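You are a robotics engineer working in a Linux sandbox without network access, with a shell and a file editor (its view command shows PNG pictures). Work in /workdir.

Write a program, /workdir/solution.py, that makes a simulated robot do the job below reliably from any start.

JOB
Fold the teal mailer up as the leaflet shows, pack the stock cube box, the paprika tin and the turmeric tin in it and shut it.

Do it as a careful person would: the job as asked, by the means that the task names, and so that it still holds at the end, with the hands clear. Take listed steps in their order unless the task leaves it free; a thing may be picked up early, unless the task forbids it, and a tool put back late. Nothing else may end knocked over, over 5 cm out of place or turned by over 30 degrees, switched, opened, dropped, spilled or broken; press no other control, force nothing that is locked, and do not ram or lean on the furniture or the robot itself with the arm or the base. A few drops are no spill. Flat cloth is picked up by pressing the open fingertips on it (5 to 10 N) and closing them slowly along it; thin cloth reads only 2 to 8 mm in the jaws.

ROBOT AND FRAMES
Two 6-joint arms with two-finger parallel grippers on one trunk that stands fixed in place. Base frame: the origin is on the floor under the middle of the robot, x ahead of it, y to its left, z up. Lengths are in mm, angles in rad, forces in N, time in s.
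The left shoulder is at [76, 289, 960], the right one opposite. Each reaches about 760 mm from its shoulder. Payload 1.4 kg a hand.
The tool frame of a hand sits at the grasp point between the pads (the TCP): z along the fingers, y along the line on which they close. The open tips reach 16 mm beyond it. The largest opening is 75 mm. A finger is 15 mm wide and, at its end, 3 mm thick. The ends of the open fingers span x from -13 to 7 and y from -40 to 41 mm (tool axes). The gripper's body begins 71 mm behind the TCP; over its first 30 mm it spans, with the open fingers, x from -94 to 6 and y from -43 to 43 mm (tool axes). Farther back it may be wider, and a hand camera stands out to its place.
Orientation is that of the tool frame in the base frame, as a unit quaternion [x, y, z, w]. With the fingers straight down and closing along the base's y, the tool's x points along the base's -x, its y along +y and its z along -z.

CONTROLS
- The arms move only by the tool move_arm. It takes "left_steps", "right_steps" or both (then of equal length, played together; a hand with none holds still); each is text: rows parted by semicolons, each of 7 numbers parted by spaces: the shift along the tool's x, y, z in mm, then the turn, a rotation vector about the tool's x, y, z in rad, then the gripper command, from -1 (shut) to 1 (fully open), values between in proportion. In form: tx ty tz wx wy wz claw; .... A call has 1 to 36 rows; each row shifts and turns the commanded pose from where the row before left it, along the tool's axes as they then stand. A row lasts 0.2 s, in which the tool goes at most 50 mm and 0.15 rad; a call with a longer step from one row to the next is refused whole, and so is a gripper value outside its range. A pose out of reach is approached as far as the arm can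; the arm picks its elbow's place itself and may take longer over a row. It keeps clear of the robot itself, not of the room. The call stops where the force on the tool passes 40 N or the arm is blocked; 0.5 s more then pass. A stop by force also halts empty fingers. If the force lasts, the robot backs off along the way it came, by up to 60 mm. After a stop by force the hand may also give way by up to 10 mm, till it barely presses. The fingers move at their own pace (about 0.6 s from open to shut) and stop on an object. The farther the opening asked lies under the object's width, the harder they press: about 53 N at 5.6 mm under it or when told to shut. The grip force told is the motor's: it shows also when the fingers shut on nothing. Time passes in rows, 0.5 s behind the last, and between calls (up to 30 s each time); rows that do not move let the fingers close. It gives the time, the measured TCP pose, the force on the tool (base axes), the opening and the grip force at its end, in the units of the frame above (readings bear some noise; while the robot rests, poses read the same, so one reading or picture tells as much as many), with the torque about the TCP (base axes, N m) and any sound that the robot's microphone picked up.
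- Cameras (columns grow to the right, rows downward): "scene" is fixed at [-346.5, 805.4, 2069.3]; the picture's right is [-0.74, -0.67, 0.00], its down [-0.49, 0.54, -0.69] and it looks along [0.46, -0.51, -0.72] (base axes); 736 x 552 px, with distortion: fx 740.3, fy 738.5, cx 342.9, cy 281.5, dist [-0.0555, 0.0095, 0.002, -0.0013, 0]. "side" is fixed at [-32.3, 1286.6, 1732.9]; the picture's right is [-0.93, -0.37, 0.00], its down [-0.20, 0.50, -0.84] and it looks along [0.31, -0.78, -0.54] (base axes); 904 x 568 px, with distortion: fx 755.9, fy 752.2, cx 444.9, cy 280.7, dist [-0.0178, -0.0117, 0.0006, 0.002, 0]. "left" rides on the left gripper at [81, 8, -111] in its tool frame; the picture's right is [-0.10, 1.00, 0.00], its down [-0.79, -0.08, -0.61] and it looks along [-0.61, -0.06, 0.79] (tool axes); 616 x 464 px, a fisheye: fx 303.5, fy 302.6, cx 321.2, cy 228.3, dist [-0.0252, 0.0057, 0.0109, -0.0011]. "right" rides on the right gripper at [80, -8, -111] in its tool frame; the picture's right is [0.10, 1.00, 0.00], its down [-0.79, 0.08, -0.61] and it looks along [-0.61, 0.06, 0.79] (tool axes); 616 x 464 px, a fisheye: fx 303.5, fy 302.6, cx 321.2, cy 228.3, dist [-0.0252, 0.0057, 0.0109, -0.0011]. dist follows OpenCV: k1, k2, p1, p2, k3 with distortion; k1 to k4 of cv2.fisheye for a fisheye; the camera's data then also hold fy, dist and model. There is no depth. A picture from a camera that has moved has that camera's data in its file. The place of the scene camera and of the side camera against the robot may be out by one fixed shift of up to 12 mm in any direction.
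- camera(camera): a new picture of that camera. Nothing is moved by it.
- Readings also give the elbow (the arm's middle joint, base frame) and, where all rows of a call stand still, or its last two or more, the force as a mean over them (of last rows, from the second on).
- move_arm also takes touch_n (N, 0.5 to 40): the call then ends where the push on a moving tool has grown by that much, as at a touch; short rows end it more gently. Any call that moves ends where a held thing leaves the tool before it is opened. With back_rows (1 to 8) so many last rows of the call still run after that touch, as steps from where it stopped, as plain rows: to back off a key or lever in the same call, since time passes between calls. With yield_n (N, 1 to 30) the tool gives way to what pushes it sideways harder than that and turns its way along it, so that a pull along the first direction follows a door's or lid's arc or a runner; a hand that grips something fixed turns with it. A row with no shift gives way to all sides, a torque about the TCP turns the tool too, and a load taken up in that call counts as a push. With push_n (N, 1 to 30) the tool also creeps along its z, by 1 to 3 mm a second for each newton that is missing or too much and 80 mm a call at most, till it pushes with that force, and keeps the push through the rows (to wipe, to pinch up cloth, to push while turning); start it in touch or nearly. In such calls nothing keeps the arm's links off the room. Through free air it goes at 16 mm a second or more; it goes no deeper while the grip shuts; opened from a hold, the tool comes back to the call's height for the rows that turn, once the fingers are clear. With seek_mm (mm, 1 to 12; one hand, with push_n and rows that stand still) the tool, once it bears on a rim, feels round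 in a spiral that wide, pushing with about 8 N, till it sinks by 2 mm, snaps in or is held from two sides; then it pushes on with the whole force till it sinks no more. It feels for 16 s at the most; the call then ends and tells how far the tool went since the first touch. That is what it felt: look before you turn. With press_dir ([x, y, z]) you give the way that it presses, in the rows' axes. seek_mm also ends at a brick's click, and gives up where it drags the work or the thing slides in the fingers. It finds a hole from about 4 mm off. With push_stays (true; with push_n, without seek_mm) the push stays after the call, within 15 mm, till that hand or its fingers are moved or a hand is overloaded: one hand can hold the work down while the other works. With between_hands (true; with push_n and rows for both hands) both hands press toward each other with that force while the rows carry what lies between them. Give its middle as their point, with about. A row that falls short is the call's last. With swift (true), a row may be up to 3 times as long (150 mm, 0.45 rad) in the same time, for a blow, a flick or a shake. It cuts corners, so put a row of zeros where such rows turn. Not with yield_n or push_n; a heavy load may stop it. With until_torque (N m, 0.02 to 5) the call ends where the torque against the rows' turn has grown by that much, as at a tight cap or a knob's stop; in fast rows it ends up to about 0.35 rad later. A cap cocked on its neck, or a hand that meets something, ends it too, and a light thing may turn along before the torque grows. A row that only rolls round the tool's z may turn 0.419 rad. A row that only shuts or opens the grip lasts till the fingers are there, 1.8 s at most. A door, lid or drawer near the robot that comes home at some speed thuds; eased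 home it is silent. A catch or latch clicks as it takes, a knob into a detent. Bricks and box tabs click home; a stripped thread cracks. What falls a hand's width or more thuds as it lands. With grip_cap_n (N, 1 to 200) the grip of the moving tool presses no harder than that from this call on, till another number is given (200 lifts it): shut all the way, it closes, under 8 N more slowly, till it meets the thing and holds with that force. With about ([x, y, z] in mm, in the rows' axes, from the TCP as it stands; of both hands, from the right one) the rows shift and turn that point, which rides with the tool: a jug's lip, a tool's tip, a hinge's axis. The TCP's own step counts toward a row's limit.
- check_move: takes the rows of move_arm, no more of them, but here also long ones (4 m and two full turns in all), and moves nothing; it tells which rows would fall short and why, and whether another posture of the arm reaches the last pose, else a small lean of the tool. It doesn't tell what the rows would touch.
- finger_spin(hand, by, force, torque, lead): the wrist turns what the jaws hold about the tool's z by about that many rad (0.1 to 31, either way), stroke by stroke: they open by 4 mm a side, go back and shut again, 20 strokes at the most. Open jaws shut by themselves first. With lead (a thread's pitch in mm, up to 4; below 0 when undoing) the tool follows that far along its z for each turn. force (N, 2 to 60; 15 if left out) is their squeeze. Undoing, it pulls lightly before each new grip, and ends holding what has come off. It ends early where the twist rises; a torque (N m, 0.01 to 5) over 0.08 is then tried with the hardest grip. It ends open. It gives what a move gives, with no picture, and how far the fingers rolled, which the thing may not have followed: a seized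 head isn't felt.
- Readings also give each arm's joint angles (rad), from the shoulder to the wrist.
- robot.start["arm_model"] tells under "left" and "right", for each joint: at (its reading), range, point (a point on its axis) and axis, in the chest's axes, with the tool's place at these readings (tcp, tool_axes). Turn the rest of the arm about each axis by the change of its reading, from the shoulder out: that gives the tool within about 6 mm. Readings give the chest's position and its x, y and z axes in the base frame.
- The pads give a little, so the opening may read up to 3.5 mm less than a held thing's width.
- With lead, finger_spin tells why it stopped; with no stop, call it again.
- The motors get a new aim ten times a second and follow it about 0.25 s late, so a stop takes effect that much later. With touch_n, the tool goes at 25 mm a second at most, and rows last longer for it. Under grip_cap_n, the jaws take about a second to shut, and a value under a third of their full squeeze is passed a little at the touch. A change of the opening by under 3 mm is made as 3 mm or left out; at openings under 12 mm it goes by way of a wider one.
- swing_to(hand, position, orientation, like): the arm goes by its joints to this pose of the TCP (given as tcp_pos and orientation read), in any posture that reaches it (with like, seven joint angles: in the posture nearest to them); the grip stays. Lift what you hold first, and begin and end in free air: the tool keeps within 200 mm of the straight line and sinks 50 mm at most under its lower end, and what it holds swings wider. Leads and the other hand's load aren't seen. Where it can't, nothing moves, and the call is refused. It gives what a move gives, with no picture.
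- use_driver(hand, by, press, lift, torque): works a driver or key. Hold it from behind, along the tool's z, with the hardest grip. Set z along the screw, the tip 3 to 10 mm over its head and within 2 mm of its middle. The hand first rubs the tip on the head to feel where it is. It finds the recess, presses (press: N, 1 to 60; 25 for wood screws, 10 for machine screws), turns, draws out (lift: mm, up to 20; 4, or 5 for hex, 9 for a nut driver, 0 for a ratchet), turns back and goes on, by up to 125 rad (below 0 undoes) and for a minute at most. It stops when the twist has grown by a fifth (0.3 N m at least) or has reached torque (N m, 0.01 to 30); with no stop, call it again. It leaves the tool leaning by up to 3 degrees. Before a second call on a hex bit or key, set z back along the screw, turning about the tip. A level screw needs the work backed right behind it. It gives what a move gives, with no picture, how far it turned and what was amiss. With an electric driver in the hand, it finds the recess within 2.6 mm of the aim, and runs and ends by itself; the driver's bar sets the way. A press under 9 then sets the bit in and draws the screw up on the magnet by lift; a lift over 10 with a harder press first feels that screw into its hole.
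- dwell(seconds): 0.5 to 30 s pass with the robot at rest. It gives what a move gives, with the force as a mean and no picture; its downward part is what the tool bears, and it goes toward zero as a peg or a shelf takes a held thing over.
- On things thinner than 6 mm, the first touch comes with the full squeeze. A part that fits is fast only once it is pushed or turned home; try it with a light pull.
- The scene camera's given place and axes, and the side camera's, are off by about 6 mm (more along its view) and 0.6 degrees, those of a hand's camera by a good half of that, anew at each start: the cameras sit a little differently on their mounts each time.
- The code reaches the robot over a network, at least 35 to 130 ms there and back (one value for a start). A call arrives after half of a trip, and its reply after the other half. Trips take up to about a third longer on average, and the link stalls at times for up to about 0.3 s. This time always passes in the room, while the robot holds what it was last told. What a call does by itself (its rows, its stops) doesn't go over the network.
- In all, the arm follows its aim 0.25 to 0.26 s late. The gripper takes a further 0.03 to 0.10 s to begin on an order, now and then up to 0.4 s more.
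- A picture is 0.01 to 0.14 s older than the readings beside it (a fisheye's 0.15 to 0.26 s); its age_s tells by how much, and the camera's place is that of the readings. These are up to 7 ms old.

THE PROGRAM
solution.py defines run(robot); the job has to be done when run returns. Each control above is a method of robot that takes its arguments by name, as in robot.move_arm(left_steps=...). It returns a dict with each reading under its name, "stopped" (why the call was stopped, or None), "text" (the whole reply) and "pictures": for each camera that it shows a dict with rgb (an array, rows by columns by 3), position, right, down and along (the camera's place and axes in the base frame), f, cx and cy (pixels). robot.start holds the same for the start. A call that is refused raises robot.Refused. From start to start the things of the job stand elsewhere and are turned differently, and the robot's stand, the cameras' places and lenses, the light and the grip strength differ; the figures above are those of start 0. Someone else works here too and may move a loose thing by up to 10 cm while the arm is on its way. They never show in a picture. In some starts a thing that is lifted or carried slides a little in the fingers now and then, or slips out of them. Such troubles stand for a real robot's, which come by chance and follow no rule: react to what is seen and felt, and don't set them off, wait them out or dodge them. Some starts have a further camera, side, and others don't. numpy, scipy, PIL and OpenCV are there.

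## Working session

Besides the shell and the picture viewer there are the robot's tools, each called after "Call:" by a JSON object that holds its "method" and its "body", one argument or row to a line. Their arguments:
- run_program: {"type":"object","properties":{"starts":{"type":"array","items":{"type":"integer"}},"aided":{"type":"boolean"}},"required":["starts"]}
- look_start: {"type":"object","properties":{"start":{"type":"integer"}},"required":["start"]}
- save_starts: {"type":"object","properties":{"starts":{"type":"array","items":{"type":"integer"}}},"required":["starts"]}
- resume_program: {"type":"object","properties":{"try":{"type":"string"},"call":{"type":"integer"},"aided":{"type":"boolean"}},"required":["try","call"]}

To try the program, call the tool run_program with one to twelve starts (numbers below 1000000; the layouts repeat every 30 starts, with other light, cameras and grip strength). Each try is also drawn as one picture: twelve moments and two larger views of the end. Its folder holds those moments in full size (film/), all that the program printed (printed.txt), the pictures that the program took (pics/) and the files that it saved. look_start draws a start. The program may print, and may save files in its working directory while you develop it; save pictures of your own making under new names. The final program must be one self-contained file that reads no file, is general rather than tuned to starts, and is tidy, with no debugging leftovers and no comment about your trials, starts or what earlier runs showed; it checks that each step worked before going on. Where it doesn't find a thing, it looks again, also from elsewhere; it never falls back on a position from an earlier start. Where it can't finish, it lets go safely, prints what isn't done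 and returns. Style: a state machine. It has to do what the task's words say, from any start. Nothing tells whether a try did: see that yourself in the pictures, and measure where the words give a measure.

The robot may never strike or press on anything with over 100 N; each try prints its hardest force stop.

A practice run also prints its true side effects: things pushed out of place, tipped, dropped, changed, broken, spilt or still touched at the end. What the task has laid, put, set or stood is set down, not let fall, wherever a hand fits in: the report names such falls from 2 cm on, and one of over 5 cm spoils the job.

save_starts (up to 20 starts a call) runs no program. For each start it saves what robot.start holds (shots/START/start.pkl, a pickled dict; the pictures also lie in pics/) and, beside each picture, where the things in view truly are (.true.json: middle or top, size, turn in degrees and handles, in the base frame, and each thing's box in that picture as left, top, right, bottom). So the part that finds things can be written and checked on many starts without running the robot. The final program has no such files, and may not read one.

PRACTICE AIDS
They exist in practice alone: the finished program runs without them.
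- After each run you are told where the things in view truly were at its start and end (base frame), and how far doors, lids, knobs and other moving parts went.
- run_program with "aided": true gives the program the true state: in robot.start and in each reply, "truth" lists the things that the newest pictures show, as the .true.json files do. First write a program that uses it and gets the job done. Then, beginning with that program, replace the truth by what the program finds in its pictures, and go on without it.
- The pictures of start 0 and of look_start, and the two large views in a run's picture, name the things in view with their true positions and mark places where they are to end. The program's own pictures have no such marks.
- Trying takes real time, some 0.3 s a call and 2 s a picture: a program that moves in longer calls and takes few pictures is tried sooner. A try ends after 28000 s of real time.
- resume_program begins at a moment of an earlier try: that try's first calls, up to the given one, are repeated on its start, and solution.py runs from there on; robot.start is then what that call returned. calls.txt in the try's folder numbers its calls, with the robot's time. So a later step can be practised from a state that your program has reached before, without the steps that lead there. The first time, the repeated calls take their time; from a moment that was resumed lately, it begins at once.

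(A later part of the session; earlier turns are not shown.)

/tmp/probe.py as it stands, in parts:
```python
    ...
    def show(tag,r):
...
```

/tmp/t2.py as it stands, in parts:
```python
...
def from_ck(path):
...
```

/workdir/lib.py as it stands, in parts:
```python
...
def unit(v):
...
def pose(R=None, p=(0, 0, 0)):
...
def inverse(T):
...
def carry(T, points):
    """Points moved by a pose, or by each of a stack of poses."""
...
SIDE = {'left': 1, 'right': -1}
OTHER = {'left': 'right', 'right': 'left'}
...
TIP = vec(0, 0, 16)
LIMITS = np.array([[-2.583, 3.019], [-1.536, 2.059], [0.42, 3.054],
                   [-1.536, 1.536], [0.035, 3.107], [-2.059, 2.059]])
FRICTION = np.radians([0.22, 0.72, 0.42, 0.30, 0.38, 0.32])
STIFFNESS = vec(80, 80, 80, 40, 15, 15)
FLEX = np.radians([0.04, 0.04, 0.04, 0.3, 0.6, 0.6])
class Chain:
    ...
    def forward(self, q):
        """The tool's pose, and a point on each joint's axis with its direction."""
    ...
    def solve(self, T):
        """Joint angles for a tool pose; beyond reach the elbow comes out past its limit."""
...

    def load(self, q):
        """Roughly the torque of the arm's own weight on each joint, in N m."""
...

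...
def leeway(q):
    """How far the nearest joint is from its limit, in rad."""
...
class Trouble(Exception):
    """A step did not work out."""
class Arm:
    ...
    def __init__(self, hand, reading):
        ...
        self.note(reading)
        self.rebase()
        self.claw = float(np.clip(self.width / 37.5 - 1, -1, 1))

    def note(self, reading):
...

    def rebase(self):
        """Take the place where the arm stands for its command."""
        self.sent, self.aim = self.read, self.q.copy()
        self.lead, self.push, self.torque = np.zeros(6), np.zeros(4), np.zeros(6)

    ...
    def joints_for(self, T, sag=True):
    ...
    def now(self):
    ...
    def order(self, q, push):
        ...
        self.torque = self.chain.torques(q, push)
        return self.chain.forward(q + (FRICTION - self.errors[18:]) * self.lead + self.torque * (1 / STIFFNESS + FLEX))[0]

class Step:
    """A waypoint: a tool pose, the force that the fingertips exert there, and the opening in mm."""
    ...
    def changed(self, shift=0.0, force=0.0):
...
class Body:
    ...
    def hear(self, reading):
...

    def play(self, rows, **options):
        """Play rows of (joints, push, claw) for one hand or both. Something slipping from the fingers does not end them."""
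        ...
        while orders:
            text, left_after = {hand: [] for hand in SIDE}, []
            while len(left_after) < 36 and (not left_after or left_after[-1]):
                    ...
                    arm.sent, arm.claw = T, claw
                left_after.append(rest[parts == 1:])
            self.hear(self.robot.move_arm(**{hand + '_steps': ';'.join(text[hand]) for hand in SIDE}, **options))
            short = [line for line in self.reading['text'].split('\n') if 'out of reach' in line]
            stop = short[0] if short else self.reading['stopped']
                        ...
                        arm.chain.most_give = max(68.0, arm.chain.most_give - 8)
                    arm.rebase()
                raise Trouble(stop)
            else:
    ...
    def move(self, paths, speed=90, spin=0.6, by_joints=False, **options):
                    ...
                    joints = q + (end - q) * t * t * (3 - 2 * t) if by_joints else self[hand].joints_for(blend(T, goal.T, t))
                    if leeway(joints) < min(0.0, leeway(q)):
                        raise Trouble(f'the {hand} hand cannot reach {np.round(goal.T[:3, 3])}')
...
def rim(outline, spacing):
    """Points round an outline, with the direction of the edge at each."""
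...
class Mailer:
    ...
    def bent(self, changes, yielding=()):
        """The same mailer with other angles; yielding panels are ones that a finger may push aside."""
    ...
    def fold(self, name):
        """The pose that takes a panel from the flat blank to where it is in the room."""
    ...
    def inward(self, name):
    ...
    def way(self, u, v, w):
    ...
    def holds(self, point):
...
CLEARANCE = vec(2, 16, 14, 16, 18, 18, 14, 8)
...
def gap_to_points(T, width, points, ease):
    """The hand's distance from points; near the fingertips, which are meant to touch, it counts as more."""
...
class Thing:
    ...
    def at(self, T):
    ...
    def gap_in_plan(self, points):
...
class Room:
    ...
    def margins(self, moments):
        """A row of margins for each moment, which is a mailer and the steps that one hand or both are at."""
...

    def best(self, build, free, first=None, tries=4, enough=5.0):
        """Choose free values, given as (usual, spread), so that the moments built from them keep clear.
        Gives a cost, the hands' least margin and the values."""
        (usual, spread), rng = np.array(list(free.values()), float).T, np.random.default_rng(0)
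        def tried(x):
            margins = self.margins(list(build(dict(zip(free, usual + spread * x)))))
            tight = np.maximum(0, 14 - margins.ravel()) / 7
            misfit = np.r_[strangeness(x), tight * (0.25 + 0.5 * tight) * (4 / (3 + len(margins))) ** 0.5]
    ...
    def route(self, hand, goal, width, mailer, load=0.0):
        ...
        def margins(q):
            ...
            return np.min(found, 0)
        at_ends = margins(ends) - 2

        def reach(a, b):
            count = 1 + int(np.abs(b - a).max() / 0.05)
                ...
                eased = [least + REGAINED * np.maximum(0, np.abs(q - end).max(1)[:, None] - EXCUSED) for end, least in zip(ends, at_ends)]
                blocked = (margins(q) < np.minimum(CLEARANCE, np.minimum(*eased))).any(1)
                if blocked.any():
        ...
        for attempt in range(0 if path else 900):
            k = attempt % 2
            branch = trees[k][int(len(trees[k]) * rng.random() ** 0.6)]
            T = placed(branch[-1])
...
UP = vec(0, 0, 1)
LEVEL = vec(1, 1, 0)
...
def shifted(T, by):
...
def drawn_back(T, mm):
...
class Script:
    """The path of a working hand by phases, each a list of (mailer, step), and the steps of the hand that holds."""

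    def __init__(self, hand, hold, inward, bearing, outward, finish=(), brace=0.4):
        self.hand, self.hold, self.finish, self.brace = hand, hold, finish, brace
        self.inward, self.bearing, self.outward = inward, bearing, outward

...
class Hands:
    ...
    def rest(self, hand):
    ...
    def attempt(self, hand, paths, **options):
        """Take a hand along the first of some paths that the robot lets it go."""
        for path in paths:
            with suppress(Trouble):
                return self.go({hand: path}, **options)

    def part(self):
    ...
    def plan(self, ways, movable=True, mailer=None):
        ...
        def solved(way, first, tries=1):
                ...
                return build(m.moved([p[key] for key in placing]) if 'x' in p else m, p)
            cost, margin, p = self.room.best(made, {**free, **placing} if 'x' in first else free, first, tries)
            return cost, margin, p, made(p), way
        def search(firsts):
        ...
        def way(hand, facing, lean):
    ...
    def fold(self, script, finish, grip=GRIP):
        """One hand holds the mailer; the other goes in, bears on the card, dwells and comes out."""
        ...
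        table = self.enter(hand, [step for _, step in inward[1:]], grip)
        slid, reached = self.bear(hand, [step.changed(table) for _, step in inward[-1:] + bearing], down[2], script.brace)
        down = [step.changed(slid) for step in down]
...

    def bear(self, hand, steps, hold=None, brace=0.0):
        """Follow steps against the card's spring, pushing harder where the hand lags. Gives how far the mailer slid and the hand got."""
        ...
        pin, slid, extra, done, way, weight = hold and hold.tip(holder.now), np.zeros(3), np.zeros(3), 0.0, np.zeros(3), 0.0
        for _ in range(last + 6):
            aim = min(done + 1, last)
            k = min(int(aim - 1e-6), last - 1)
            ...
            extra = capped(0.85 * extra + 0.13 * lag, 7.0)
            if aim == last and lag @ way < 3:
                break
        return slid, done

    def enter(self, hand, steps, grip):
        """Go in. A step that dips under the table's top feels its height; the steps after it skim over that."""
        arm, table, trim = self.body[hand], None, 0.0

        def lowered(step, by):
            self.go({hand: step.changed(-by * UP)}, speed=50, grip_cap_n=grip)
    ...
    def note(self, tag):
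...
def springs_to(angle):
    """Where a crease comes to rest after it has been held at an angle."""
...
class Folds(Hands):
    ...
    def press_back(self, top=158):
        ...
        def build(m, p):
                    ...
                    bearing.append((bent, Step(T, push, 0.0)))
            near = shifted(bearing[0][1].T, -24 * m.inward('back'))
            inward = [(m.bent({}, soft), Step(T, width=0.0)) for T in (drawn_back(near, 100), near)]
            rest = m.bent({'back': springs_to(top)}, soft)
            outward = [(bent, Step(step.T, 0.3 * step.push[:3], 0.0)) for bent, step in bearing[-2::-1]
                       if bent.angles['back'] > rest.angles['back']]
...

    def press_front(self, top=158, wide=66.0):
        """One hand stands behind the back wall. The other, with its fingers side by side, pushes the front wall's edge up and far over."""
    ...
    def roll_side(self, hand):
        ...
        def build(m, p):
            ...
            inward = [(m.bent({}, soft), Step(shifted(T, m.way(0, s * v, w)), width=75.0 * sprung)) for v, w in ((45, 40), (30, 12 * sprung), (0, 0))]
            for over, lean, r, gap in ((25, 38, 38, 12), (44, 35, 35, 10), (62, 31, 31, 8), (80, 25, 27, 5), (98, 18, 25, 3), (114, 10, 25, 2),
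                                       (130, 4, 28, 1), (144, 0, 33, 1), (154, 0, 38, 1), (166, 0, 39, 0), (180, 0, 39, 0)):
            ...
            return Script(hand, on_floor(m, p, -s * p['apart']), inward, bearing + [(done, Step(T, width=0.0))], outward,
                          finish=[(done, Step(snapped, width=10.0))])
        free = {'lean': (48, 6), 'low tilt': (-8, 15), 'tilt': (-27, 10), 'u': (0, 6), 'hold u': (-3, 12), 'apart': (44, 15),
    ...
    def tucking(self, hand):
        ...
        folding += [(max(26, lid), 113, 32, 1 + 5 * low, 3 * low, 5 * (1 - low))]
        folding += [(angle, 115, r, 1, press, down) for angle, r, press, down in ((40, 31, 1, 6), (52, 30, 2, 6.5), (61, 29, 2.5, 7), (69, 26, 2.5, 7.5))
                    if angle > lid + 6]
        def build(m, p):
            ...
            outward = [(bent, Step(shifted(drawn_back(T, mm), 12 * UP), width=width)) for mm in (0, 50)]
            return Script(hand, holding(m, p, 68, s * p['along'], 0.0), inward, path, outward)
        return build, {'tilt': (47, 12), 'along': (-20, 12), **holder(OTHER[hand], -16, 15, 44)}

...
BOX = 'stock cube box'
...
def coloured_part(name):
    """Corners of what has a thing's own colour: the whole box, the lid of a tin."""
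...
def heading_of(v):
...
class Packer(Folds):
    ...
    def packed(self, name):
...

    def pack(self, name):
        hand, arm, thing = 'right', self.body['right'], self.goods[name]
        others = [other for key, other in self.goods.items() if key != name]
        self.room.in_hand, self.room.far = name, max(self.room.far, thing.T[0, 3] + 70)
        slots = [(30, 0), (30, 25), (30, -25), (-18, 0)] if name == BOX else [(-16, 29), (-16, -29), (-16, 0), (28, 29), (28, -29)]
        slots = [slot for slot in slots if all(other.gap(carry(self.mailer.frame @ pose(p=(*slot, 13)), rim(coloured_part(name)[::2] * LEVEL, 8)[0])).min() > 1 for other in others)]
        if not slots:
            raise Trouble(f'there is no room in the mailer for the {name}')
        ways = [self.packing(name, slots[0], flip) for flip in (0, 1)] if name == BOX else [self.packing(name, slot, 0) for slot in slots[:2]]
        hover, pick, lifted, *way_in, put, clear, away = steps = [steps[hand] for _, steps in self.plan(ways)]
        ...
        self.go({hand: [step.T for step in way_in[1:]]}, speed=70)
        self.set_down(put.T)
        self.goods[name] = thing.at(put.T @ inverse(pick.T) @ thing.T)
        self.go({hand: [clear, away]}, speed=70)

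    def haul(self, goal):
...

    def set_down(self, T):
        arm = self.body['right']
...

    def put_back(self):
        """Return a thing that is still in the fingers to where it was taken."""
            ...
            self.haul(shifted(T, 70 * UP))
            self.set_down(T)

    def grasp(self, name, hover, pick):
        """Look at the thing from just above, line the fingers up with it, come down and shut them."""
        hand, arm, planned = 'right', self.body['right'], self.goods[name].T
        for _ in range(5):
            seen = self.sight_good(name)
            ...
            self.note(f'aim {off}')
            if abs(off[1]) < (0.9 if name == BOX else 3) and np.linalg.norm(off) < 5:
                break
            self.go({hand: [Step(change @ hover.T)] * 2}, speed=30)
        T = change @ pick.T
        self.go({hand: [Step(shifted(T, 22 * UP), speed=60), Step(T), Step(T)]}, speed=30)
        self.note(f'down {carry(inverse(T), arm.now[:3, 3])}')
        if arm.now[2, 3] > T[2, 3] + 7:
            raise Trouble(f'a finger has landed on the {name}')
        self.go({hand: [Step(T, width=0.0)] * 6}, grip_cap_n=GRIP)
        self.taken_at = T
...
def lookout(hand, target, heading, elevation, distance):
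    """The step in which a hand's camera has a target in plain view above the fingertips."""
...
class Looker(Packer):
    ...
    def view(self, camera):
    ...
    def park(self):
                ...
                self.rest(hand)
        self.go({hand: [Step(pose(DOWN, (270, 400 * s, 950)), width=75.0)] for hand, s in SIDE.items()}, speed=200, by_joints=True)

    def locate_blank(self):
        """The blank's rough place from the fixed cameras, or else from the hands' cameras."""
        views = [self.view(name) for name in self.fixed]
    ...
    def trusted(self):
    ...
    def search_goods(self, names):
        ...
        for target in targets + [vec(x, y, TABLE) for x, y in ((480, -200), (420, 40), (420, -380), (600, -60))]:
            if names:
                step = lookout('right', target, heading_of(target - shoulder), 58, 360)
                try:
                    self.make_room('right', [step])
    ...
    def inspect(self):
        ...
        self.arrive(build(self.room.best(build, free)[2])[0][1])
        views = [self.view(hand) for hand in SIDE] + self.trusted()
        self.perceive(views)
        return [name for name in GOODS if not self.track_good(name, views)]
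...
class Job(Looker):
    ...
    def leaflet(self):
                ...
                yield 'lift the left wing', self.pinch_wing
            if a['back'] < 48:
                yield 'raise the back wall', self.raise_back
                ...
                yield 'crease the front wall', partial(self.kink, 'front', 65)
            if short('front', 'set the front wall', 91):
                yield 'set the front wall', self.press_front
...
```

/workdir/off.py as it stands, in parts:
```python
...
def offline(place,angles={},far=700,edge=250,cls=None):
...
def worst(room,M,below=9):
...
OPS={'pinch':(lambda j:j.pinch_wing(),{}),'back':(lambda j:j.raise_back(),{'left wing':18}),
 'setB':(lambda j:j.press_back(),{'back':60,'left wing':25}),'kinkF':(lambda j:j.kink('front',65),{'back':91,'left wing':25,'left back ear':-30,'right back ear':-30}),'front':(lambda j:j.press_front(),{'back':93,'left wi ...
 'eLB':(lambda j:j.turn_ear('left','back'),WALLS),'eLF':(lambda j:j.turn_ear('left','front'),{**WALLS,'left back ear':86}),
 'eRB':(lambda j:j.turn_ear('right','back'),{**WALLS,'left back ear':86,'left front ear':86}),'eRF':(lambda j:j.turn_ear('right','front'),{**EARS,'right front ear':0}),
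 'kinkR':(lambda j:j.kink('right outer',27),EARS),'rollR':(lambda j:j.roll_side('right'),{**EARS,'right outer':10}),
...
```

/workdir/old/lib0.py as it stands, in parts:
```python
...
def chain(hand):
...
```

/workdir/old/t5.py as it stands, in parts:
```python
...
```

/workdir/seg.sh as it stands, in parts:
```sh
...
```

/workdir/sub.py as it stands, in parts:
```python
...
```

```bash
cd /workdir && awk '/^==/{on=/right back ear|left back ear/} on' runs/098_start65/log.txt | grep -v SEEN | cut -c1-130 | sed -n 4,60p; echo; awk '/^==/{on=/ear in/} on' runs/099_start103/log.txt | grep  "==\|plan\|[0-9)] B=\|  [a-z]* B=" | grep -v SEEN| cut -c1-130
```

```text
  plan 0.7 m5.9 38 -4 0 0
  confirmed 0.79 [0 -1.3 -0.1]
  took w2.4 M(418,61,-17)
  carried M(406,80,744,3,t2) B=90
  judged 0.83 after 1 M(407,79,3) F=96 B=92
== turn the left back ear in [233] t438 real1357
  plan 6.0 m-1.5 50 -15 21 45 -49 23 -2 42 109 -4 -9
  confirmed 0.69 [0.5 0.8 0 ]
  1.0 lag[-6 -7 -8] P[-1 0 -0] H16 s1 B=82 eLB=-43
  2.0 lag[12 3 5] P[-3 0 -1] H14 s2 eLB=-32
  3.0 lag[5 4 2] P[-1 0 -0] H14 s1
  4.0 lag[5 -4 0] P[-1 0 0] H15 s1
  5.0 lag[1 2 -1] P[0 -1 0] H15 s1
  6.0 lag[2 0 -1] P[0 -1 -0] H16 s1
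  7.0 lag[0 -1 -1] P[1 -1 -0] H15 s1
  8.0 lag[-1 0 -4] P[1 -1 -0] H14 s1
  9.0 lag[0 0 -1] P[1 -1 -1] H14 s2
  10.0 lag[-1 -2 -2] P[1 0 -1] H15 s1
  held
  judged 0.83 after 1
== turn the left back ear in [260] t535 real1822
  plan 1.4 m3.4 50 3 16 51 -44 24 -1 38 78 -3 -22
  confirmed 0.75 [0.4 0.2 0 ]
  1.0 lag[1 -6 2] P[-1 0 0] H16 s0 eLB=-20
  2.0 lag[3 -1 3] P[-2 0 1] H14 s1 eLB=-6
  3.0 lag[1 3 1] P[-1 -1 1] H16 s1 eLB=9
  4.0 lag[-1 0 -1] P[-1 -1 1] H15 s1 eLB=27
  5.0 lag[0 0 -0] P[-1 -1 1] H15 s1 eLB=48
  6.0 lag[2 0 -2] P[-1 -2 0] H15 s1 eLB=69
  7.0 lag[1 1 -2] P[0 -2 -0] H15 s1 eLB=87
  8.0 lag[0 -1 -2] P[1 -1 -0] H14 s1 eLB=104
  9.0 lag[1 -1 1] P[1 -1 -1] H15 s1 eLB=122
  10.0 lag[-2 -3 1] P[2 -1 -1] H16 s1 eLB=141
  held
  judged 0.81 after 1 eLB=83
== turn the right back ear in [316] t680 real2359
  plan 0.7 m3.1 49 5 18 48 -41 24 1 35 -86 -6 20
  confirmed 0.73 [2.3 0 0.1]
  1.0 lag[-17 8 -16] P[-1 0 0] H16 s0 eRB=-42
  1.6 lag[-19 7 -15] P[-4 1 -2] H13 s1 B=80 eRB=-35
  2.2 lag[-22 6 -14] P[-6 3 -4] H15 s0 B=79 eRB=-29
  2.4 lag[-21 8 -13] P[-7 2 -4] H15 s1 B=77 eRB=-23
  2.6 lag[-20 8 -14] P[-7 2 -4] H15 s1 M(410,80,1) B=76 eRB=-19
  2.8 lag[-20 8 -14] P[-7 2 -4] H14 s1 eRB=-14
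  3.0 lag[-17 7 -15] P[-6 4 -4] H15 s1 B=80 eRB=-10
  3.2 lag[-7 9 -16] P[-7 4 -4] H15 s1 B=85
  4.1 lag[31 -23 -5] P[-5 5 -5] H17 s1 B=86 eRB=73
  5.1 lag[12 -1 20] P[0 1 -5] H17 s1 B=83 eRB=46
  6.1 lag[1 7 10] P[2 1 -1] H16 s1 B=65 eRB=53
  7.0 lag[0 1 -0] P[2 2 0] H14 s1 M(410,80,2) B=54 eRB=76
  8.0 lag[-2 0 -2] P[3 1 0] H16 s0 B=52 eRB=90
  9.0 lag[0 2 -1] P[2 1 0] H15 s1 B=48 eRB=99
  10.0 lag[-2 3 2] P[2 0 -0] H15 s1 M(411,80,2) B=42 eRB=100
  10.0 lag[-2 2 1] P[2 1 0] H15 s1 B=41 eRB=101
  held B=40
  judged 0.78 after 1 eRB=56
== turn the right back ear in [349] t739 real2444

== turn the left back ear in [315] t630 real1170
  plan 26.0 m-2.8 40 -37 13 52 -43 22 0 36 88 -6 -24
  plan there 8.0 m6.5 39 -14 2 60 -44 22 -1 43 103 -1 -30 337 99 -26
  plan 1.2 m7.4 0 6 -23 15
  carried M(345,97,744,-27,t2) B=88
  judged 0.80 M(345,97,-27) B=90 flap=2
== turn the left back ear in [330] t682 real1260
  plan 8.4 m-4.0 44 -13 20 46 -47 22 1 32 97 -4 -18
  plan there 6.9 m3.7 43 -3 13 52 -44 24 0 28 109 -5 -5 329 163 -12
  plan 1.0 m19.7 25 14 -22 14
  carried M(338,158,746,-13,t4) B=88
  judged 0.79 M(340,158,-12) B=92
== turn the left back ear in [346] t735 real1353
  plan 13.1 m2.9 36 2 20 47 -51 22 -3 35 86 -9 -19
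  8.0 lag[0 6 -3] P[0 -1 -0] H17 s1 M(340,159,-12) B=90 eLB=111
  9.0 lag[0 4 -2] P[0 -1 -1] H14 s1 B=89 eLB=126
  10.0 lag[1 5 -1] P[0 0 -1] H15 s1 B=88 eLB=142
== turn the left front ear in [374] t791 real1450
  plan 8.8 m3.2 41 29 42 38 14 23 -8 41 71 -8 -21
  plan there 6.7 m2.7 48 27 21 43 21 24 0 37 80 -6 -22 379 196 -23
  plan 1.7 m7.9 7 9 -9 3
  carried M(390,189,747,-24,t5) B=85
== turn the left front ear in [389] t838 real1522
  plan 8.7 m1.2 45 28 34 37 20 24 1 34 107 -4 -19
  plan there 6.1 m-0.4 44 31 23 43 27 24 -3 36 92 -5 -14 359 193 -18
  5.8 lag[1 -6 -2] P[2 -1 -1] H15 s5 M(401,183,742,-31) B=88 eLF=15
  8.8 lag[7 -1 -1] P[0 -5 -1] H16 s14 M(411,168,-40) B=87
== turn the left front ear in [420] t900 real1629
  plan 4.2 m-1.1 44 39 15 42 30 21 -1 36 81 -3 -17
  plan there 4.9 m3.0 48 27 22 43 21 24 -1 37 79 -4 -21 376 195 -22
  plan 3.6 m3.7 -15 28 6 -4
  carried M(393,185,743,-24,t1) F=95 B=88
== turn the left front ear in [435] t936 real1686
  plan 27.2 m1.9 49 29 28 35 20 24 -1 33 107 -2 -18
  plan there 6.2 m2.7 48 27 19 44 23 24 -2 36 82 -5 -23 378 193 -23
  plan 7.0 m16.0 75 41 -11 4
  carried M(386,186,745,-24,t3) B=87
== turn the left front ear in [449] t973 real1744
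  plan 7.2 m0.8 50 22 21 45 26 24 -1 38 98 -4 -17
== turn the right back ear in [476] t1021 real1818
  plan 6.6 m5.4 43 -2 4 58 -37 24 0 32 -108 -9 3
  plan there 6.3 m5.1 49 15 13 51 -44 24 -1 35 -99 -10 23 392 231 -8
  1.0 lag[0 2 -5] P[-1 0 0] H15 s0 B=90 eRB=-20
  5.0 lag[-3 2 -5] P[-1 1 -1] H15 s1 B=92 eRB=39
  9.0 lag[-4 1 -3] P[1 2 -2] H16 s0 B=88 eRB=121
  10.0 lag[-2 4 1] P[1 2 -2] H14 s0 B=85 eRB=138
== turn the right front ear in [504] t1091 real1920
  plan 10.5 m-0.5 27 11 16 47 24 27 0 39 -103 -6 8
  plan there 4.9 m4.3 46 27 21 44 21 24 1 35 -84 -7 21 420 238 22
  plan 111.6 m-18.9 20 -64 -13 28
  plan 3.5 m7.5 -30 -24 37 -6 142 -43 -23 22 -6 132 -8 29
== turn the right front ear in [524] t1130 real1988
  plan 1.2 m6.8 48 31 15 50 20 24 1 34 -88 -5 21
```

```bash
cd /workdir && cat > /tmp/p1.py <<'E'
exec(open('/workdir/sub.py').read())
# --- command bookkeeping and joint limits
sub('a','''    def load(self, q):''','''    def reachable(self, q):
        """The tool's pose for joint angles. Where these pass a limit the fingertips stay and the hand turns."""
        T = self.forward(q)[0]
        tip = carry(T, TIP)
        for _ in range(3 * (leeway(q) < 0.01)):
            T = self.forward(np.clip(q, *(LIMITS + (0.01, -0.01)).T))[0]
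            q = self.solve(pose(p=tip - carry(T, TIP)) @ T)
        return T

    def load(self, q):''')
sub('c','''        self.rebase()
        self.claw''','''        self.rebase(self.read)
        self.claw''')
sub('c','''    def rebase(self):
        """Take the place where the arm stands for its command."""
        self.sent, self.aim = self.read, self.q.copy()''','''    def rebase(self, sent):
        """Go on from where the arm stands; sent is the command that the robot now has for it."""
        self.sent, self.aim = sent, self.q.copy()''')
sub('c','''return self.chain.forward(q + (FRICTION - self.errors[18:]) * self.lead + self.torque * (1 / STIFFNESS + FLEX))[0]''',
 '''return self.chain.reachable(q + (FRICTION - self.errors[18:]) * self.lead + self.torque * (1 / STIFFNESS + FLEX))''')
sub('c','''    def play(self, rows, **options):''','''    def align(self):
        """Rows are steps from a command that stops leave uncertain. A swing in free air sets it to a known pose again."""
        for hand, arm in self.arms.items():
            with suppress(self.robot.Refused):
                self.hear(self.robot.swing_to(hand=hand, position=arm.sent[:3, 3].tolist(), like=np.insert(arm.q, 2, 0).tolist(),
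                                              orientation=Rotation.from_matrix(arm.sent[:3, :3]).as_quat().tolist()))

    def play(self, rows, **options):''')
sub('c','''text, left_after = {hand: [] for hand in SIDE}, []''','''text, left_after, sent = {hand: [] for hand in SIDE}, [], []''')
sub('c','''                left_after.append(rest[parts == 1:])
''','''                left_after.append(rest[parts == 1:])
                sent.append({hand: arm.sent for hand, arm in self.arms.items()})
''')
sub('c','''                    arm.rebase()
''','''                    kept = short and (hand not in stop or arm.torque.any())
                    arm.rebase(sent[int(re.search(r'row (\\d+)', stop)[1]) - 1][hand] if kept else arm.read)
''')
sub('c','if leeway(joints) < min(0.0, leeway(q)):','if leeway(joints) < min(-0.12, leeway(q) - 0.02):')
sub('g','''            arm.rebase()
        if crowded''','''            arm.rebase(arm.sent)
        self.go({hand: [shifted(arm.meant, 4 * UP)] * 2 for hand, arm in self.body.arms.items()})
        if crowded''')
sub('g','''        self.go({hand: [shifted(arm.meant, 4 * UP)] * 2 for hand, arm in self.body.arms.items()})
''','''        with suppress(Trouble):
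            self.go({hand: [shifted(arm.meant, 4 * UP)] * 2 for hand, arm in self.body.arms.items()})
''')
sub('l','''for hand, s in SIDE.items()}, speed=200, by_joints=True)

    def locate''','''for hand, s in SIDE.items()}, speed=200, by_joints=True)
        self.body.align()

    def locate''')
sub('l','''[0][1])
        views = [self.view(hand) for hand in SIDE] + self.trusted()''','''[0][1])
        self.body.align()
        views = [self.view(hand) for hand in SIDE] + self.trusted()''')
# --- router gives in by degrees
sub('f','''        def reach(a, b):''','''        def reach(a, b):''')
sub('f','''        at_ends = margins(ends) - 2
''','''        at_ends, wanted = margins(ends) - 2, CLEARANCE
''')
sub('f','np.minimum(CLEARANCE, np.minimum(*eased))','np.minimum(wanted, np.minimum(*eased))')
sub('f','''            k = attempt % 2
''','''            k, wanted = attempt % 2, CLEARANCE * 0.6 ** (attempt // 200)
''')
# --- the place that the mailer has is judged more mildly than a new one
sub('f','def best(self, build, free, first=None, tries=4, enough=5.0):','def best(self, build, free, first=None, tries=4, enough=5.0):')
sub('f','''            tight = np.maximum(0, 14 - margins.ravel()) / 7''','''            margins[:, -1] += slack
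            tight = np.maximum(0, 14 - margins.ravel()) / 7''')
sub('f','first=None, tries=4, enough=5.0):','first=None, tries=4, slack=0.0, enough=5.0):')
sub('f','''        Gives a cost, the hands' least margin and the values."""''','''        The mailer's berth is allowed some slack. Gives a cost, the hands' least margin and the values."""''')
sub('g',"if 'x' in first else free, first, tries)","if 'x' in first else free, first, tries, 12 * (movable and 'x' not in first))")
# --- folds
sub('h','def press_front(self, top=158','def press_front(self, top=152')
sub('m',"'set the front wall', 91)","'set the front wall', 87)")
sub('m',"a['back'] < 48","a['back'] < 44")
sub('h','''inward = [(m.bent({}, soft), Step(T, width=0.0)) for T in (drawn_back(near, 100), near)]''',
 '''inward = [(m.bent({}, soft[:1]), Step(shifted(drawn_back(near, mm), -0.18 * mm * m.inward('back')), width=0.0)) for mm in (100, 50, 0)]''')
sub('h','((25, 38, 38, 12), (44, 35, 35, 10), (62, 31, 31, 8), (80, 25, 27, 5), (98, 18, 25, 3), (114, 10, 25, 2),','((25, 38, 38, 18), (44, 35, 35, 20), (62, 31, 31, 18), (80, 25, 27, 12), (98, 18, 25, 6), (114, 10, 25, 2),')
sub('h','''                          finish=[(done, Step(snapped, width=10.0))])''','''                          finish=[(done, Step(snapped, width=10.0))], snag=(-10, -7, m.way(0, 7 * s, 0)) if kink < 30 else None)''')
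sub('h','((40, 31, 1, 6), (52, 30, 2, 6.5), (61, 29, 2.5, 7), (69, 26, 2.5, 7.5))','((40, 31, 1, 6), (52, 31, 2, 6.5), (61, 30, 2.5, 7), (69, 26, 2.5, 7.5))')
sub('h','folding += [(angle, 115, r, 1, press, down)','folding += [(angle, 115 + 5 * (angle > 45), r, 1, press, down)')
sub('h','''0.0), inward, path, outward)
        return build, {'tilt': (47, 12)''','''0.0), inward, path, outward, snag=(-7, -4, m.way(6, 0, 0)) if lid < 30 else None)
        return build, {'tilt': (47, 12)''')
sub('g','''    """The path of a working hand by phases, each a list of (mailer, step), and the steps of the hand that holds."""

    def __init__(self, hand, hold, inward, bearing, outward, finish=(), brace=0.4):
        self.hand, self.hold, self.finish, self.brace = hand, hold, finish, brace''','''    """The path of a working hand by phases, each a list of (mailer, step), and the steps of the hand that holds.
    A snag names the first and last bearing steps at which something may catch, and the shift that gets it past."""

    def __init__(self, hand, hold, inward, bearing, outward, finish=(), brace=0.4, snag=None):
        self.hand, self.hold, self.finish, self.brace, self.snag = hand, hold, finish, brace, snag''')
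sub('g','down[2], script.brace)','down[2], script.brace, script.snag)')
sub('g','def bear(self, hand, steps, hold=None, brace=0.0):','def bear(self, hand, steps, hold=None, brace=0.0, snag=None):')
sub('g','''        for _ in range(last + 6):
            aim = min(done + 1, last)''','''        turns, dodges, caught = last + 6, 2, range(last + 1)[snag[0]:snag[1] + 1] if snag else ()
        while turns:
            turns, aim = turns - 1, min(done + 1, last)''')
sub('g','''            if aim == last and lag @ way < 3:
                break
''','''            if aim == last and lag @ way < 3:
                break
            if caught and dodges and caught[2] < aim <= caught[-1] + 1 and lag[2] < -9.5:
                back = steps[int(done):caught[0] - 1:-1]
                steps = [step.changed(snag[2] * (k in caught)) for k, step in enumerate(steps)]
                self.go({hand: [step.changed(slid) for step in back + [steps[caught[0]]]], OTHER[hand]: hold}, speed=60)
                self.note('dodged')
                turns, dodges, done, extra = turns + 6, dodges - 1, caught[0], np.zeros(3)
''')
# --- packing
s=open('/workdir/src/j_pack.py').read()
a=s.index("        others = [other for key");b=s.index("        ways = [self.packing")
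s=s[:a]+'''        self.room.in_hand, self.room.far = name, max(self.room.far, thing.T[0, 3] + 70)
        slots = self.free_slots(name)
'''+s[b:]
s=s.replace('''    def pack(self, name):''','''    def neighbour(self, name, T):
        """The nearest other thing to one that would lie at a pose, and the gap between them."""
        corners = coloured_part(name)[:, :2]
        outline = carry(T, np.pad(rim(corners[ConvexHull(corners).vertices], 8)[0], ((0, 0), (0, 1))))
        return min(((other, other.gap_in_plan(outline).min()) for key, other in self.goods.items() if key != name), key=itemgetter(1))

    def free_slots(self, name):
        """The usual places for a thing on the floor, each moved as far as it takes to clear the others; the best first."""
        usual, reach = ([(31, 0)], 36) if name == BOX else ([(-17, 30), (-17, -30)], 54)
        grid = np.array(list(product(range(-23, 35, 2), range(-reach, reach + 1, 3))), float)
        crowded = np.array([max(0, 7 - self.neighbour(name, self.mailer.frame @ pose(p=(*slot, 13)))[1]) for slot in grid])
        costs = sorted((np.linalg.norm(grid - slot, axis=1) + 6 * crowded for slot in usual), key=np.min)
        return [grid[cost.argmin()] for cost in costs if cost.min() < costs[0].min() + 15]

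    def pack(self, name):''')
s=s.replace("for slot in slots[:2]]","for slot in slots]")
s=s.replace('''        self.set_down(put.T)
        self.goods[name] = thing.at(put.T @ inverse(pick.T) @ thing.T)
        self.go({hand: [clear, away]}, speed=70)
''','''        held, aside = inverse(pick.T) @ thing.T, np.zeros(3)
        for tries_left in (2, 1, 0):
            if self.lower(shifted(put.T, aside)) or not tries_left:
                break
            aside += 7 * unit(((put.T @ held)[:3, 3] - self.neighbour(name, put.T @ held)[0].T[:3, 3]) * LEVEL)
            self.go({hand: shifted(put.T, aside + 26 * UP)}, speed=40)
        self.goods[name] = thing.at(pose((put.T @ held)[:3, :3], (arm.now @ held)[:3, 3]))
        self.let_go()
        self.go({hand: [clear.changed(aside), away]}, speed=70)
''')
a=s.index("    def set_down");b=s.index("    def put_back")
s=s[:a]+'''    def lower(self, T):
        """Set the thing in the fingers down. Tells whether it has got all the way."""
        arm = self.body['right']
        self.go({'right': [Step(shifted(T, 3 * UP), speed=40), Step(T, -3 * UP, speed=15)]})
        self.note(f'put h{arm.now[2, 3] - T[2, 3]:.1f} w{arm.width:.1f}')
        return arm.now[2, 3] < T[2, 3] + 9

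    def let_go(self):
        arm, self.taken_at = self.body['right'], None
        self.go({'right': [Step(arm.now, width=min(75.0, arm.width + more)) for more in (5, 5, 11, 11)]})

'''+s[b:]
s=s.replace("            self.set_down(T)\n","            self.lower(T)\n            self.let_go()\n")
s=s.replace('''hand, arm, planned = 'right', self.body['right'], self.goods[name].T
        for _ in range(5):''','''hand, arm, planned, trim = 'right', self.body['right'], self.goods[name].T, np.zeros(3)
        for turn_ in range(6):''')
s=s.replace('''            if abs(off[1]) < (0.9 if name == BOX else 3) and np.linalg.norm(off) < 5:
                break
            self.go({hand: [Step(change @ hover.T)] * 2}, speed=30)
        T = change @ pick.T
        self.go({hand: [Step(shifted(T, 22 * UP), speed=60), Step(T), Step(T)]}, speed=30)
''','''            if abs(off[1]) < (0.9 + 0.3 * looks if name == BOX else 3) and np.linalg.norm(off) < 5 + looks:
                break
            trim -= 0.5 * (looks > 0) * (change @ hover.T)[:3, :3] @ off
            self.go({hand: [shifted(change @ hover.T, trim)] * 2}, speed=30)
        else:
            raise Trouble(f'the fingers cannot be lined up with the {name}')
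        T = change @ pick.T
        self.go({hand: [Step(shifted(T, trim + 22 * UP), speed=60), *[shifted(T, trim)] * 2]}, speed=30)
''').replace('turn_ in','looks in').replace("[Step(T, width=0.0)] * 6","[Step(shifted(T, trim), width=0.0)] * 6")
open('/workdir/src/j_pack.py','w').write(s)
sub('l','''            if names:
                step = lookout('right', target, heading_of(target - shoulder), 58, 360)
''','''            steps = [lookout('right', target, heading_of(target - shoulder), elevation, 360) for elevation in (58, 50, 42)]
            step = next((step for step in steps if leeway(self.body['right'].joints_for(step.T)) > 0.02), None)
            if names and step:
''')
sub('l','''        if names:
            raise Trouble(f'the {names[0]} is nowhere to be seen')''','''        for name in names:
            if name not in self.goods or not self.packed(name):
                raise Trouble(f'the {name} is nowhere to be seen')''')
E
python /tmp/p1.py && cat src/[a-y]_*.py > lib.py && python -c "exec(open('lib.py').read())" && cat src/z_dev.py && head -20 src/a_geom.py
```

```text
# ---- development aids
import pickle, os, sys
np.set_printoptions(precision=1, suppress=True, linewidth=200)
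SHORT={'front wall':'F','back wall':'B','left front ear':'eLF','right front ear':'eRF','left back ear':'eLB','right back ear':'eRB','left outer wall':'oL','right outer wall':'oR','left wall top':'tL','right wall top':'tR','left inner wall':'iL','right inner wall':'iR','lid':'lid','left lid wing':'wL','right lid wing':'wR','tuck flap':'flap'}
def truth(r):
    return {t['name'].replace('teal mailer ',''):t for t in r.get('truth') or []}
LAST={}
def tline(r):
    T=truth(r);m=T.get('teal mailer');s=''
    if m: s=f"M({m['centre'][0]:.0f},{m['centre'][1]:.0f},{m['centre'][2]:.0f},{m['yaw']+90:.0f},t{m['tilt']})"
    return s+' '+' '.join(f"{k}={T[n]['now']:.1f}" for n,k in SHORT.items() if n in T and abs(T[n]['now'])>=1.5)
class Counted:
    def __init__(s,robot,n=0): s._r=robot;s.n=n;s.start=robot.start;s.Refused=robot.Refused;s.last=robot.start
    def __getattr__(s,k):
        f=getattr(s._r,k)
        def g(**a):
            s.n+=1;s.last=f(**a)
            if 'out of reach' in s.last['text']: print('SHORT',[l for l in s.last['text'].split(chr(10)) if 'out of reach' in l])
            LAST.update({n:t['now'] for n,t in truth(s.last).items() if 'now' in t});return s.last
        return g
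TN={'front':'front wall','back':'back wall','lid':'lid','flap':'tuck flap'}
for h_ in SIDE: TN.update({f'{h_} front ear':f'{h_} front ear',f'{h_} back ear':f'{h_} back ear',f'{h_} outer':f'{h_} outer wall',f'{h_} top':f'{h_} wall top',f'{h_} inner':f'{h_} inner wall',f'{h_} wing':f'{h_} lid wing'})
def true_mailer(r,m):
    T=truth(r);A=dict(m.angles)
    for n,t in TN.items():
        if t in T: A[n]=T[t]['now']
        elif t in LAST: A[n]=LAST[t]
    if 'teal mailer' not in T: return Mailer(m.place,A)
    c=T['teal mailer'];pl=vec(*c['centre'][:2],(c['yaw']+180)%180-90);z=Mailer((0,0,0),A);P=[(0,0)];Q=[c['centre'][:2]]
    for n,t in TN.items():
        if t in T and n not in('lid','flap') and 'wing' not in n and all(TN[q] in T for q in TN if q in (PANELS[n][0],)):
            o=PANELS[n][1][:3,3].copy()
            if 'ear' in n: o[0]=np.sign(o[0])*89
            P.append(carry(z.fold(n),o)[:2]);Q.append(T[t]['pivot'][:2])
    P,Q=np.array(P),np.array(Q)
    x=least_squares(lambda x:np.r_[(P@rz(x[2])[:2,:2].T+x[:2]-Q).ravel(),x[2]-pl[2]],pl,loss='soft_l1').x
    return Mailer(x,A)
def mline(m): return f'({m.place[0]:.1f},{m.place[1]:.1f},{m.place[2]:.1f}) '+' '.join(f"{SHORT[TN[n]]}={a:.0f}" for n,a in m.angles.items() if abs(a)>.5)
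def draw(moments,out,body=None):
    from PIL import Image,ImageDraw
    views=[np.array([[0,-1,0],[-1,0,0],[0,0,1.]]),np.array([[0,-1,0],[0,0,-1],[-1,0,0.]]),np.array([[-1,0,0],[0,0,-1],[0,1,0.]])]
    S=.62;W,H=400,290;im=Image.new('RGB',(W*3,H*len(moments)),'white');d=ImageDraw.Draw(im)
    for i,(m,steps) in enumerate(moments):
        for j,V in enumerate(views):
            c=m.frame[:3,3]+(0,0,130 if j else 0);f=lambda P:((np.asarray(P)-c)@V.T)*S+(W*j+W/2,H*i+H/2+(30 if j else 0),0);polys=[]
            for n,(_,_,o) in PANELS.items(): polys.append((f(carry(m.fold(n),np.c_[o,o[:,0]*0+1.5])),(90,200,190)))
            for h,s in steps.items():
                col=(255,150,150) if h=='left' else (150,150,255);F=FINGER+(0,s.width/2,0)
                for X in(F,F*(1,-1,1),PALM,CAMERA):
                    P=f(carry(s.T,X));polys.append((P[ConvexHull(P[:,:2],qhull_options='QJ').vertices],col))
                ch=Chain(SIDE[h]);B=f(balls(ch,ch.solve(s.T)[None],np.array([s.width]))[0])
                for p,r in zip(B[-11:],RADII[-11:]*S): d.ellipse([p[0]-r,p[1]-r,p[0]+r,p[1]+r],outline=col)
            for P,col in sorted(polys,key=lambda t:t[0][:,2].mean()): d.polygon([tuple(p[:2]) for p in P],fill=col,outline='black')
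    im.save(out)
import re
from collections import Counter
from contextlib import suppress
from copy import copy
from enum import Enum
from functools import cached_property, lru_cache, partial
from itertools import accumulate, product
from operator import itemgetter

import numpy as np
import cv2
from scipy.ndimage import map_coordinates
from scipy.optimize import least_squares
from scipy.spatial import ConvexHull
from scipy.spatial.transform import Rotation


# ---------------------------------------------------------------- geometry

def vec(*values):
```

```bash
cd /workdir && python - <<'E'
exec(open('/workdir/sub.py').read())
sub('h','snag=(-10, -7,','snag=(-11, -8,')
E
cat src/[a-y]_*.py > lib.py; export OMP_NUM_THREADS=1; (python /tmp/t5.py 099_start118/ck_0865.pkl | grep "^(" | head -4; cat > /tmp/t6.py <<'E'
exec(open('/tmp/t2.py').read().split("if __name__")[0])
for n in ('setB','front','rollR','rollL','tuck'):
    for place in ((420,60,0),(400,110,-15)):
        j=offline(place,OPS[n][1]);j.may_move=False;j.quiet=True;t=time.time();j.__class__=Seq;j.log=[]
        r=attempt(j,OPS[n][0]);print(n,place,r,j.log,worst(j.room,j.moments,5),f'{time.time()-t:.0f}s')
for ck,name in (('099_start109/ck_0730.pkl','paprika tin'),('099_start94/ck_0835.pkl',BOX),('099_start107/'+sorted(os.listdir('/workdir/runs/099_start107'))[0],BOX)):
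    try: j=from_ck(ck)
    except Exception as e: print(e);continue
    t=time.time();print({k[:3]:np.round(carry(inverse(j.mailer.frame),g.T[:3,3])) for k,g in j.goods.items()},j.free_slots(name),time.time()-t);j.may_move=False
    print(attempt(j,lambda j:j.pack(name)),worst(j.room,j.moments,5))
E
python /tmp/t6.py) 2>&1
```

```text
('left', 'right') left 3 1.2807490825653076
('left', 'right') right 3 0.028660297393798828
('right', 'left') right 1 0.00968623161315918
('right', 'left') left 3 1.7908694744110107
setB (420, 60, 0) ok ['plan 3.4 m0.8 72 -11 -0 45 17 146 -94 28 85 -39 0'] l:card=1@2 r:card=4@10 1s
setB (400, 110, -15) there is no room for the hands ['plan 11.3 m-7.1 70 -22 5 41 17 142 -74 40 98 -37 -16'] l:joint=2@0 l:card=-7@2 r:card=5@10 3s
front (420, 60, 0) ok ['plan 8.6 m2.0 -6 -10 -29 22 23 11 -52'] r:card=5@1 arms=2@1 4s
front (400, 110, -15) ok ['plan 3.0 m4.4 -5 -13 -29 11 37 25 -46'] l:trunk=4@1 0s
rollR (420, 60, 0) ok ['plan 14.2 m1.5 48 -8 -31 -1 -3 43 -63 -14 33'] l:card=1@1 2s
rollR (400, 110, -15) ok ['plan 24.5 m-0.6 48 -8 -30 -1 -4 46 -81 -11 29'] l:card=-1@1 2s
rollL (420, 60, 0) ok ['plan 8.3 m4.8 47 -10 -32 -1 -24 49 92 -1 -26'] r:card=5@1 2s
rollL (400, 110, -15) ok ['plan 4.5 m5.2 47 -11 -32 -1 -4 48 84 -4 -24']  1s
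tuck (420, 60, 0) ok ['plan 3.4 m5.7 53 -14 8 9 -49']  0s
tuck (400, 110, -15) ok ['plan 30.5 m-2.4 71 -5 -25 7 43'] l:joint=1@0 l:card=-2@1 r:card=1@8 arms=-0@4 2s
{'sto': array([23., -3., 14.]), 'pap': array([  13., -259.,   21.]), 'tur': array([  23., -175.,   21.])} [array([-23., -30.]), array([-23.,  42.])] 0.6296703815460205
   plan 5.8 m0.8 32 -2 41 0 0 -0 7
ok r:card=2@6 r:things=1@1
{'sto': array([ 215., -170.,   22.]), 'pap': array([-10.,  24.,  13.]), 'tur': array([-13., -31.,  13.])} [array([33.,  0.])] 0.10048031806945801
   plan 3.6 m2.5 45 4 45 -0 0 0
ok r:table=5@6 r:card=4@6 r:things=3@1
could not find MARK
```

```bash
cd /workdir && cat > /tmp/t7.py <<'E'
exec(open('/tmp/t2.py').read().split("if __name__")[0])
j=offline((420,60,0),OPS['setB'][1]);j.may_move=False;attempt(j,OPS['setB'][0])
for k in range(5):
    m,s=j.moments[k];s=s['left'];print(k,{n:round(gap_to_points(s.T,0,carry(m.fold(n),COVERS[n]),20)-1.5) for n in('back','lid','left wing','left back ear','left outer')})
show(j,[0,2,3])
E
OMP_NUM_THREADS=1 python /tmp/t7.py; ./seg.sh 099_start98 212 | cut -c1-200; ./seg.sh 099_start98 250 | cut -c1-200
```

```text
   plan 3.4 m0.8 72 -11 -0 45 17 146 -94 28 85 -39 0
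0 {'back': 24, 'lid': 24, 'left wing': 28, 'left back ear': 39, 'left outer': 75}
1 {'back': 34, 'lid': 18, 'left wing': 17, 'left back ear': 30, 'left outer': 50}
2 {'back': 26, 'lid': 8, 'left wing': 1, 'left back ear': 23, 'left outer': 44}
3 {'back': 16, 'lid': -1, 'left wing': -8, 'left back ear': 9, 'left outer': 40}
4 {'back': 18, 'lid': -1, 'left wing': -8, 'left back ear': 11, 'left outer': 57}
== set the back wall [212] t368
  plan 71.2 m4.1 67 -12 0 45 17 147 -88 27 94 -44 -13
  confirmed 0.79 [-0.3 1.2 0 ] B=54
  entered 15.5 M(459,149,12) B=45 wL=40
  TROUBLE the left hand has run into the card
  TROUBLE right hand out of reach, approached as far as the arm can: row 20 (row 20: joint 4 at its end (1 is at the shoulder); short by 9.0 mm and 0.087 rad) M(438,147,742,18) B=54 wL=23
  judged 0.75
  SEEN (434.9,153.7,19.3) F=-1 B=54 lid=-1 flap=1 eLF=-2 eRB=-1 wL=23 ERR(1,1,0) 
== set the back wall [250] t441
  plan 0.6 m4.4 67 -12 -1 45 17 147 -89 27 94 -45 -13
  confirmed 0.77 [0 2.2 0.1] B=55
  entered 12.1 M(463,140,20) B=53 wL=28
  TROUBLE the left hand has run into the card
  TROUBLE right hand out of reach, approached as far as the arm can: row 13 (row 13: the arm would meet the other arm; short by 15.0 mm and 0.087 rad) M(448,130,742,23) B=56
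  judged 0.75 wL=23
  SEEN (444.5,137.0,24.2) F=-2 B=55 flap=2 eLF=1 wL=24 ERR(1,1,1) 
```

View /tmp/plan.png

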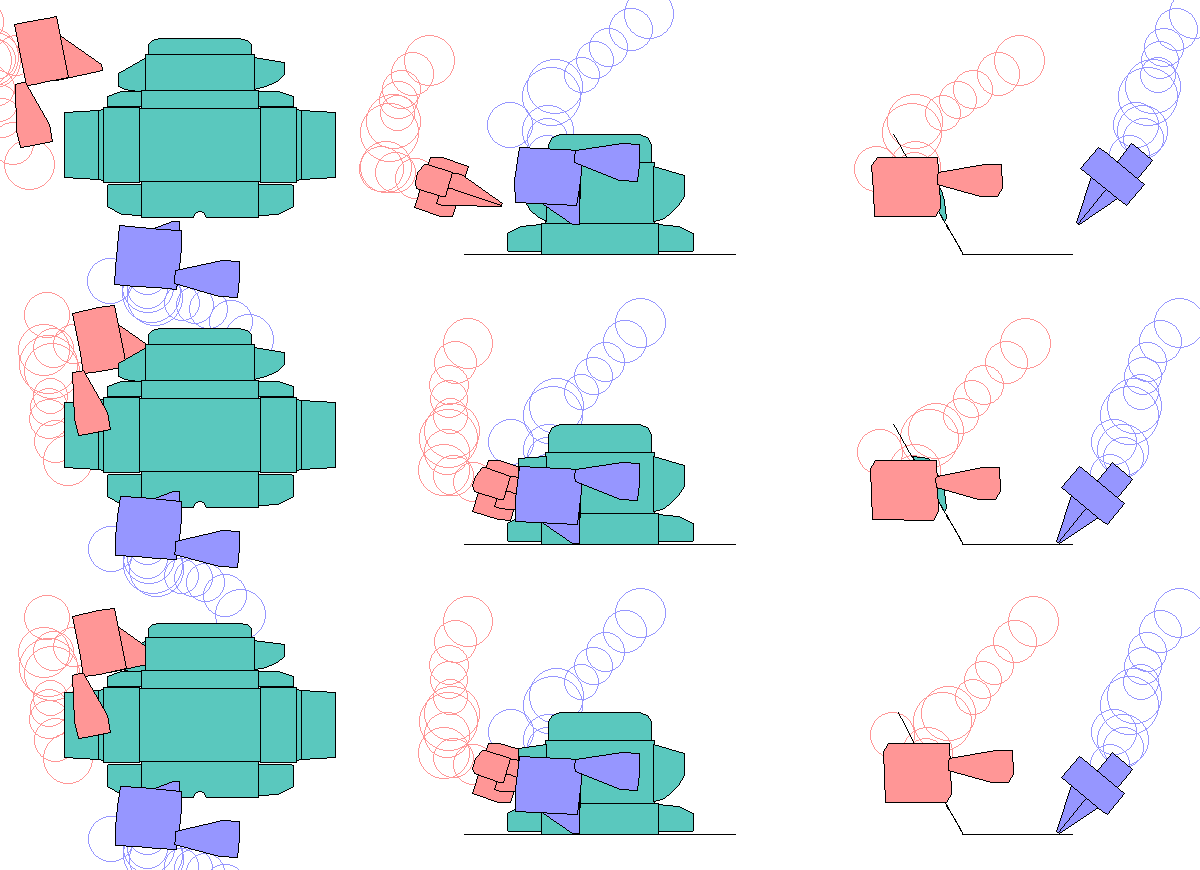

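```bash
cd /workdir && python - <<'E'
exec(open('/workdir/sub.py').read())
sub('h',"near = shifted(bearing[0][1].T, -24 * m.inward('back'))\n","near = shifted(bearing[0][1].T, m.way(50 - start / 4, 0, -8))\n")
sub('h',"Step(shifted(drawn_back(near, mm), -0.18 * mm * m.inward('back')), width=0.0)) for mm in (100, 50, 0)]","Step(drawn_back(near, mm), width=0.0)) for mm in (90, 45, 0)]")
sub('h',"            rest = m.bent({'back': springs_to(top)}, soft)\n","            inward.append((m.bent({}, soft), Step(shifted(bearing[0][1].T, -16 * m.inward('back')), width=0.0)))\n            rest = m.bent({'back': springs_to(top)}, soft)\n")
E
cat src/[a-y]_*.py > lib.py; cat > /tmp/t7.py <<'E'
exec(open('/tmp/t2.py').read().split("if __name__")[0])
for place in ((420,60,0),(400,110,-15),(450,150,15),(420,200,-25)):
  for B in (46,54,61,80):
    j=offline(place,{'back':B,'left wing':23});j.may_move=False;j.__class__=Seq;j.log=[];r=attempt(j,OPS['setB'][0]);print(place,B,r,j.log,worst(j.room,j.moments,6))
E
OMP_NUM_THREADS=1 python /tmp/t7.py
```

```text
(420, 60, 0) 46 ok ['plan 3.9 m-0.0 71 -10 3 45 17 144 -90 29 87 -39 -4'] l:card=-0@2
(420, 60, 0) 54 ok ['plan 3.5 m1.6 72 -11 1 45 17 146 -94 28 86 -39 1'] l:card=2@3 r:card=4@11
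(420, 60, 0) 61 ok ['plan 3.0 m1.9 69 -10 0 45 17 146 -94 29 85 -39 1'] l:card=2@3 r:card=4@11
(420, 60, 0) 80 ok ['plan 2.4 m4.4 67 -12 -1 45 17 146 -95 28 85 -39 0'] l:card=5@3 r:card=4@9
(400, 110, -15) 46 ok ['plan 14.7 m-6.2 76 -25 4 43 14 143 -87 40 96 -34 -17'] l:joint=4@0 l:card=-6@2 r:card=5@11
(400, 110, -15) 54 ok ['plan 11.5 m-3.3 77 -24 1 44 14 142 -73 32 99 -36 -18'] l:joint=5@0 l:card=-3@2 r:card=5@11
(400, 110, -15) 61 ok ['plan 8.5 m-2.2 69 -22 4 43 13 142 -78 31 97 -35 -19'] l:joint=2@0 l:card=-2@3 r:card=5@11
(400, 110, -15) 80 ok ['plan 4.8 m2.0 63 -17 -1 43 14 142 -76 37 92 -38 -17'] l:joint=5@0 l:card=2@3 r:card=4@9 arms=5@0
(450, 150, 15) 46 ok ['plan 3.8 m0.4 74 -10 -1 45 17 146 -92 28 94 -40 -13'] l:card=0@3
(450, 150, 15) 54 ok ['plan 2.5 m1.7 72 -11 1 45 17 147 -91 28 94 -40 -13'] l:card=2@3
(450, 150, 15) 61 ok ['plan 2.0 m1.9 69 -11 0 45 17 147 -91 28 94 -40 -13'] l:card=2@3
(450, 150, 15) 80 ok ['plan 1.2 m4.8 67 -12 -1 45 17 147 -92 28 94 -39 -13'] l:card=5@3
(420, 200, -25) 46 there is no room for the hands ['plan 194.2 m-15.7 63 -41 2 30 -1 137 -68 56 86 -39 -38'] l:joint=5@0 l:card=-16@2 r:trunk=4@1 r:table=-2@1 arms=-8@0
(420, 200, -25) 54 there is no room for the hands ['plan 140.7 m-16.5 69 -40 8 32 3 142 -55 48 116 -33 -39'] l:joint=-3@9 l:card=-17@2 r:card=2@11 arms=2@9
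(420, 200, -25) 61 there is no room for the hands ['plan 219.2 m-18.1 59 -38 15 22 16 135 -51 72 81 -41 -30'] l:joint=-1@0 l:card=-18@2 r:card=-1@10 arms=-8@0
(420, 200, -25) 80 there is no room for the hands ['plan 340.5 m-12.2 54 -34 5 28 9 130 -51 62 23 -43 -22'] l:joint=-12@0 l:card=-7@1 r:trunk=-11@0 r:table=1@1 r:card=-12@10 arms=-3@0
```

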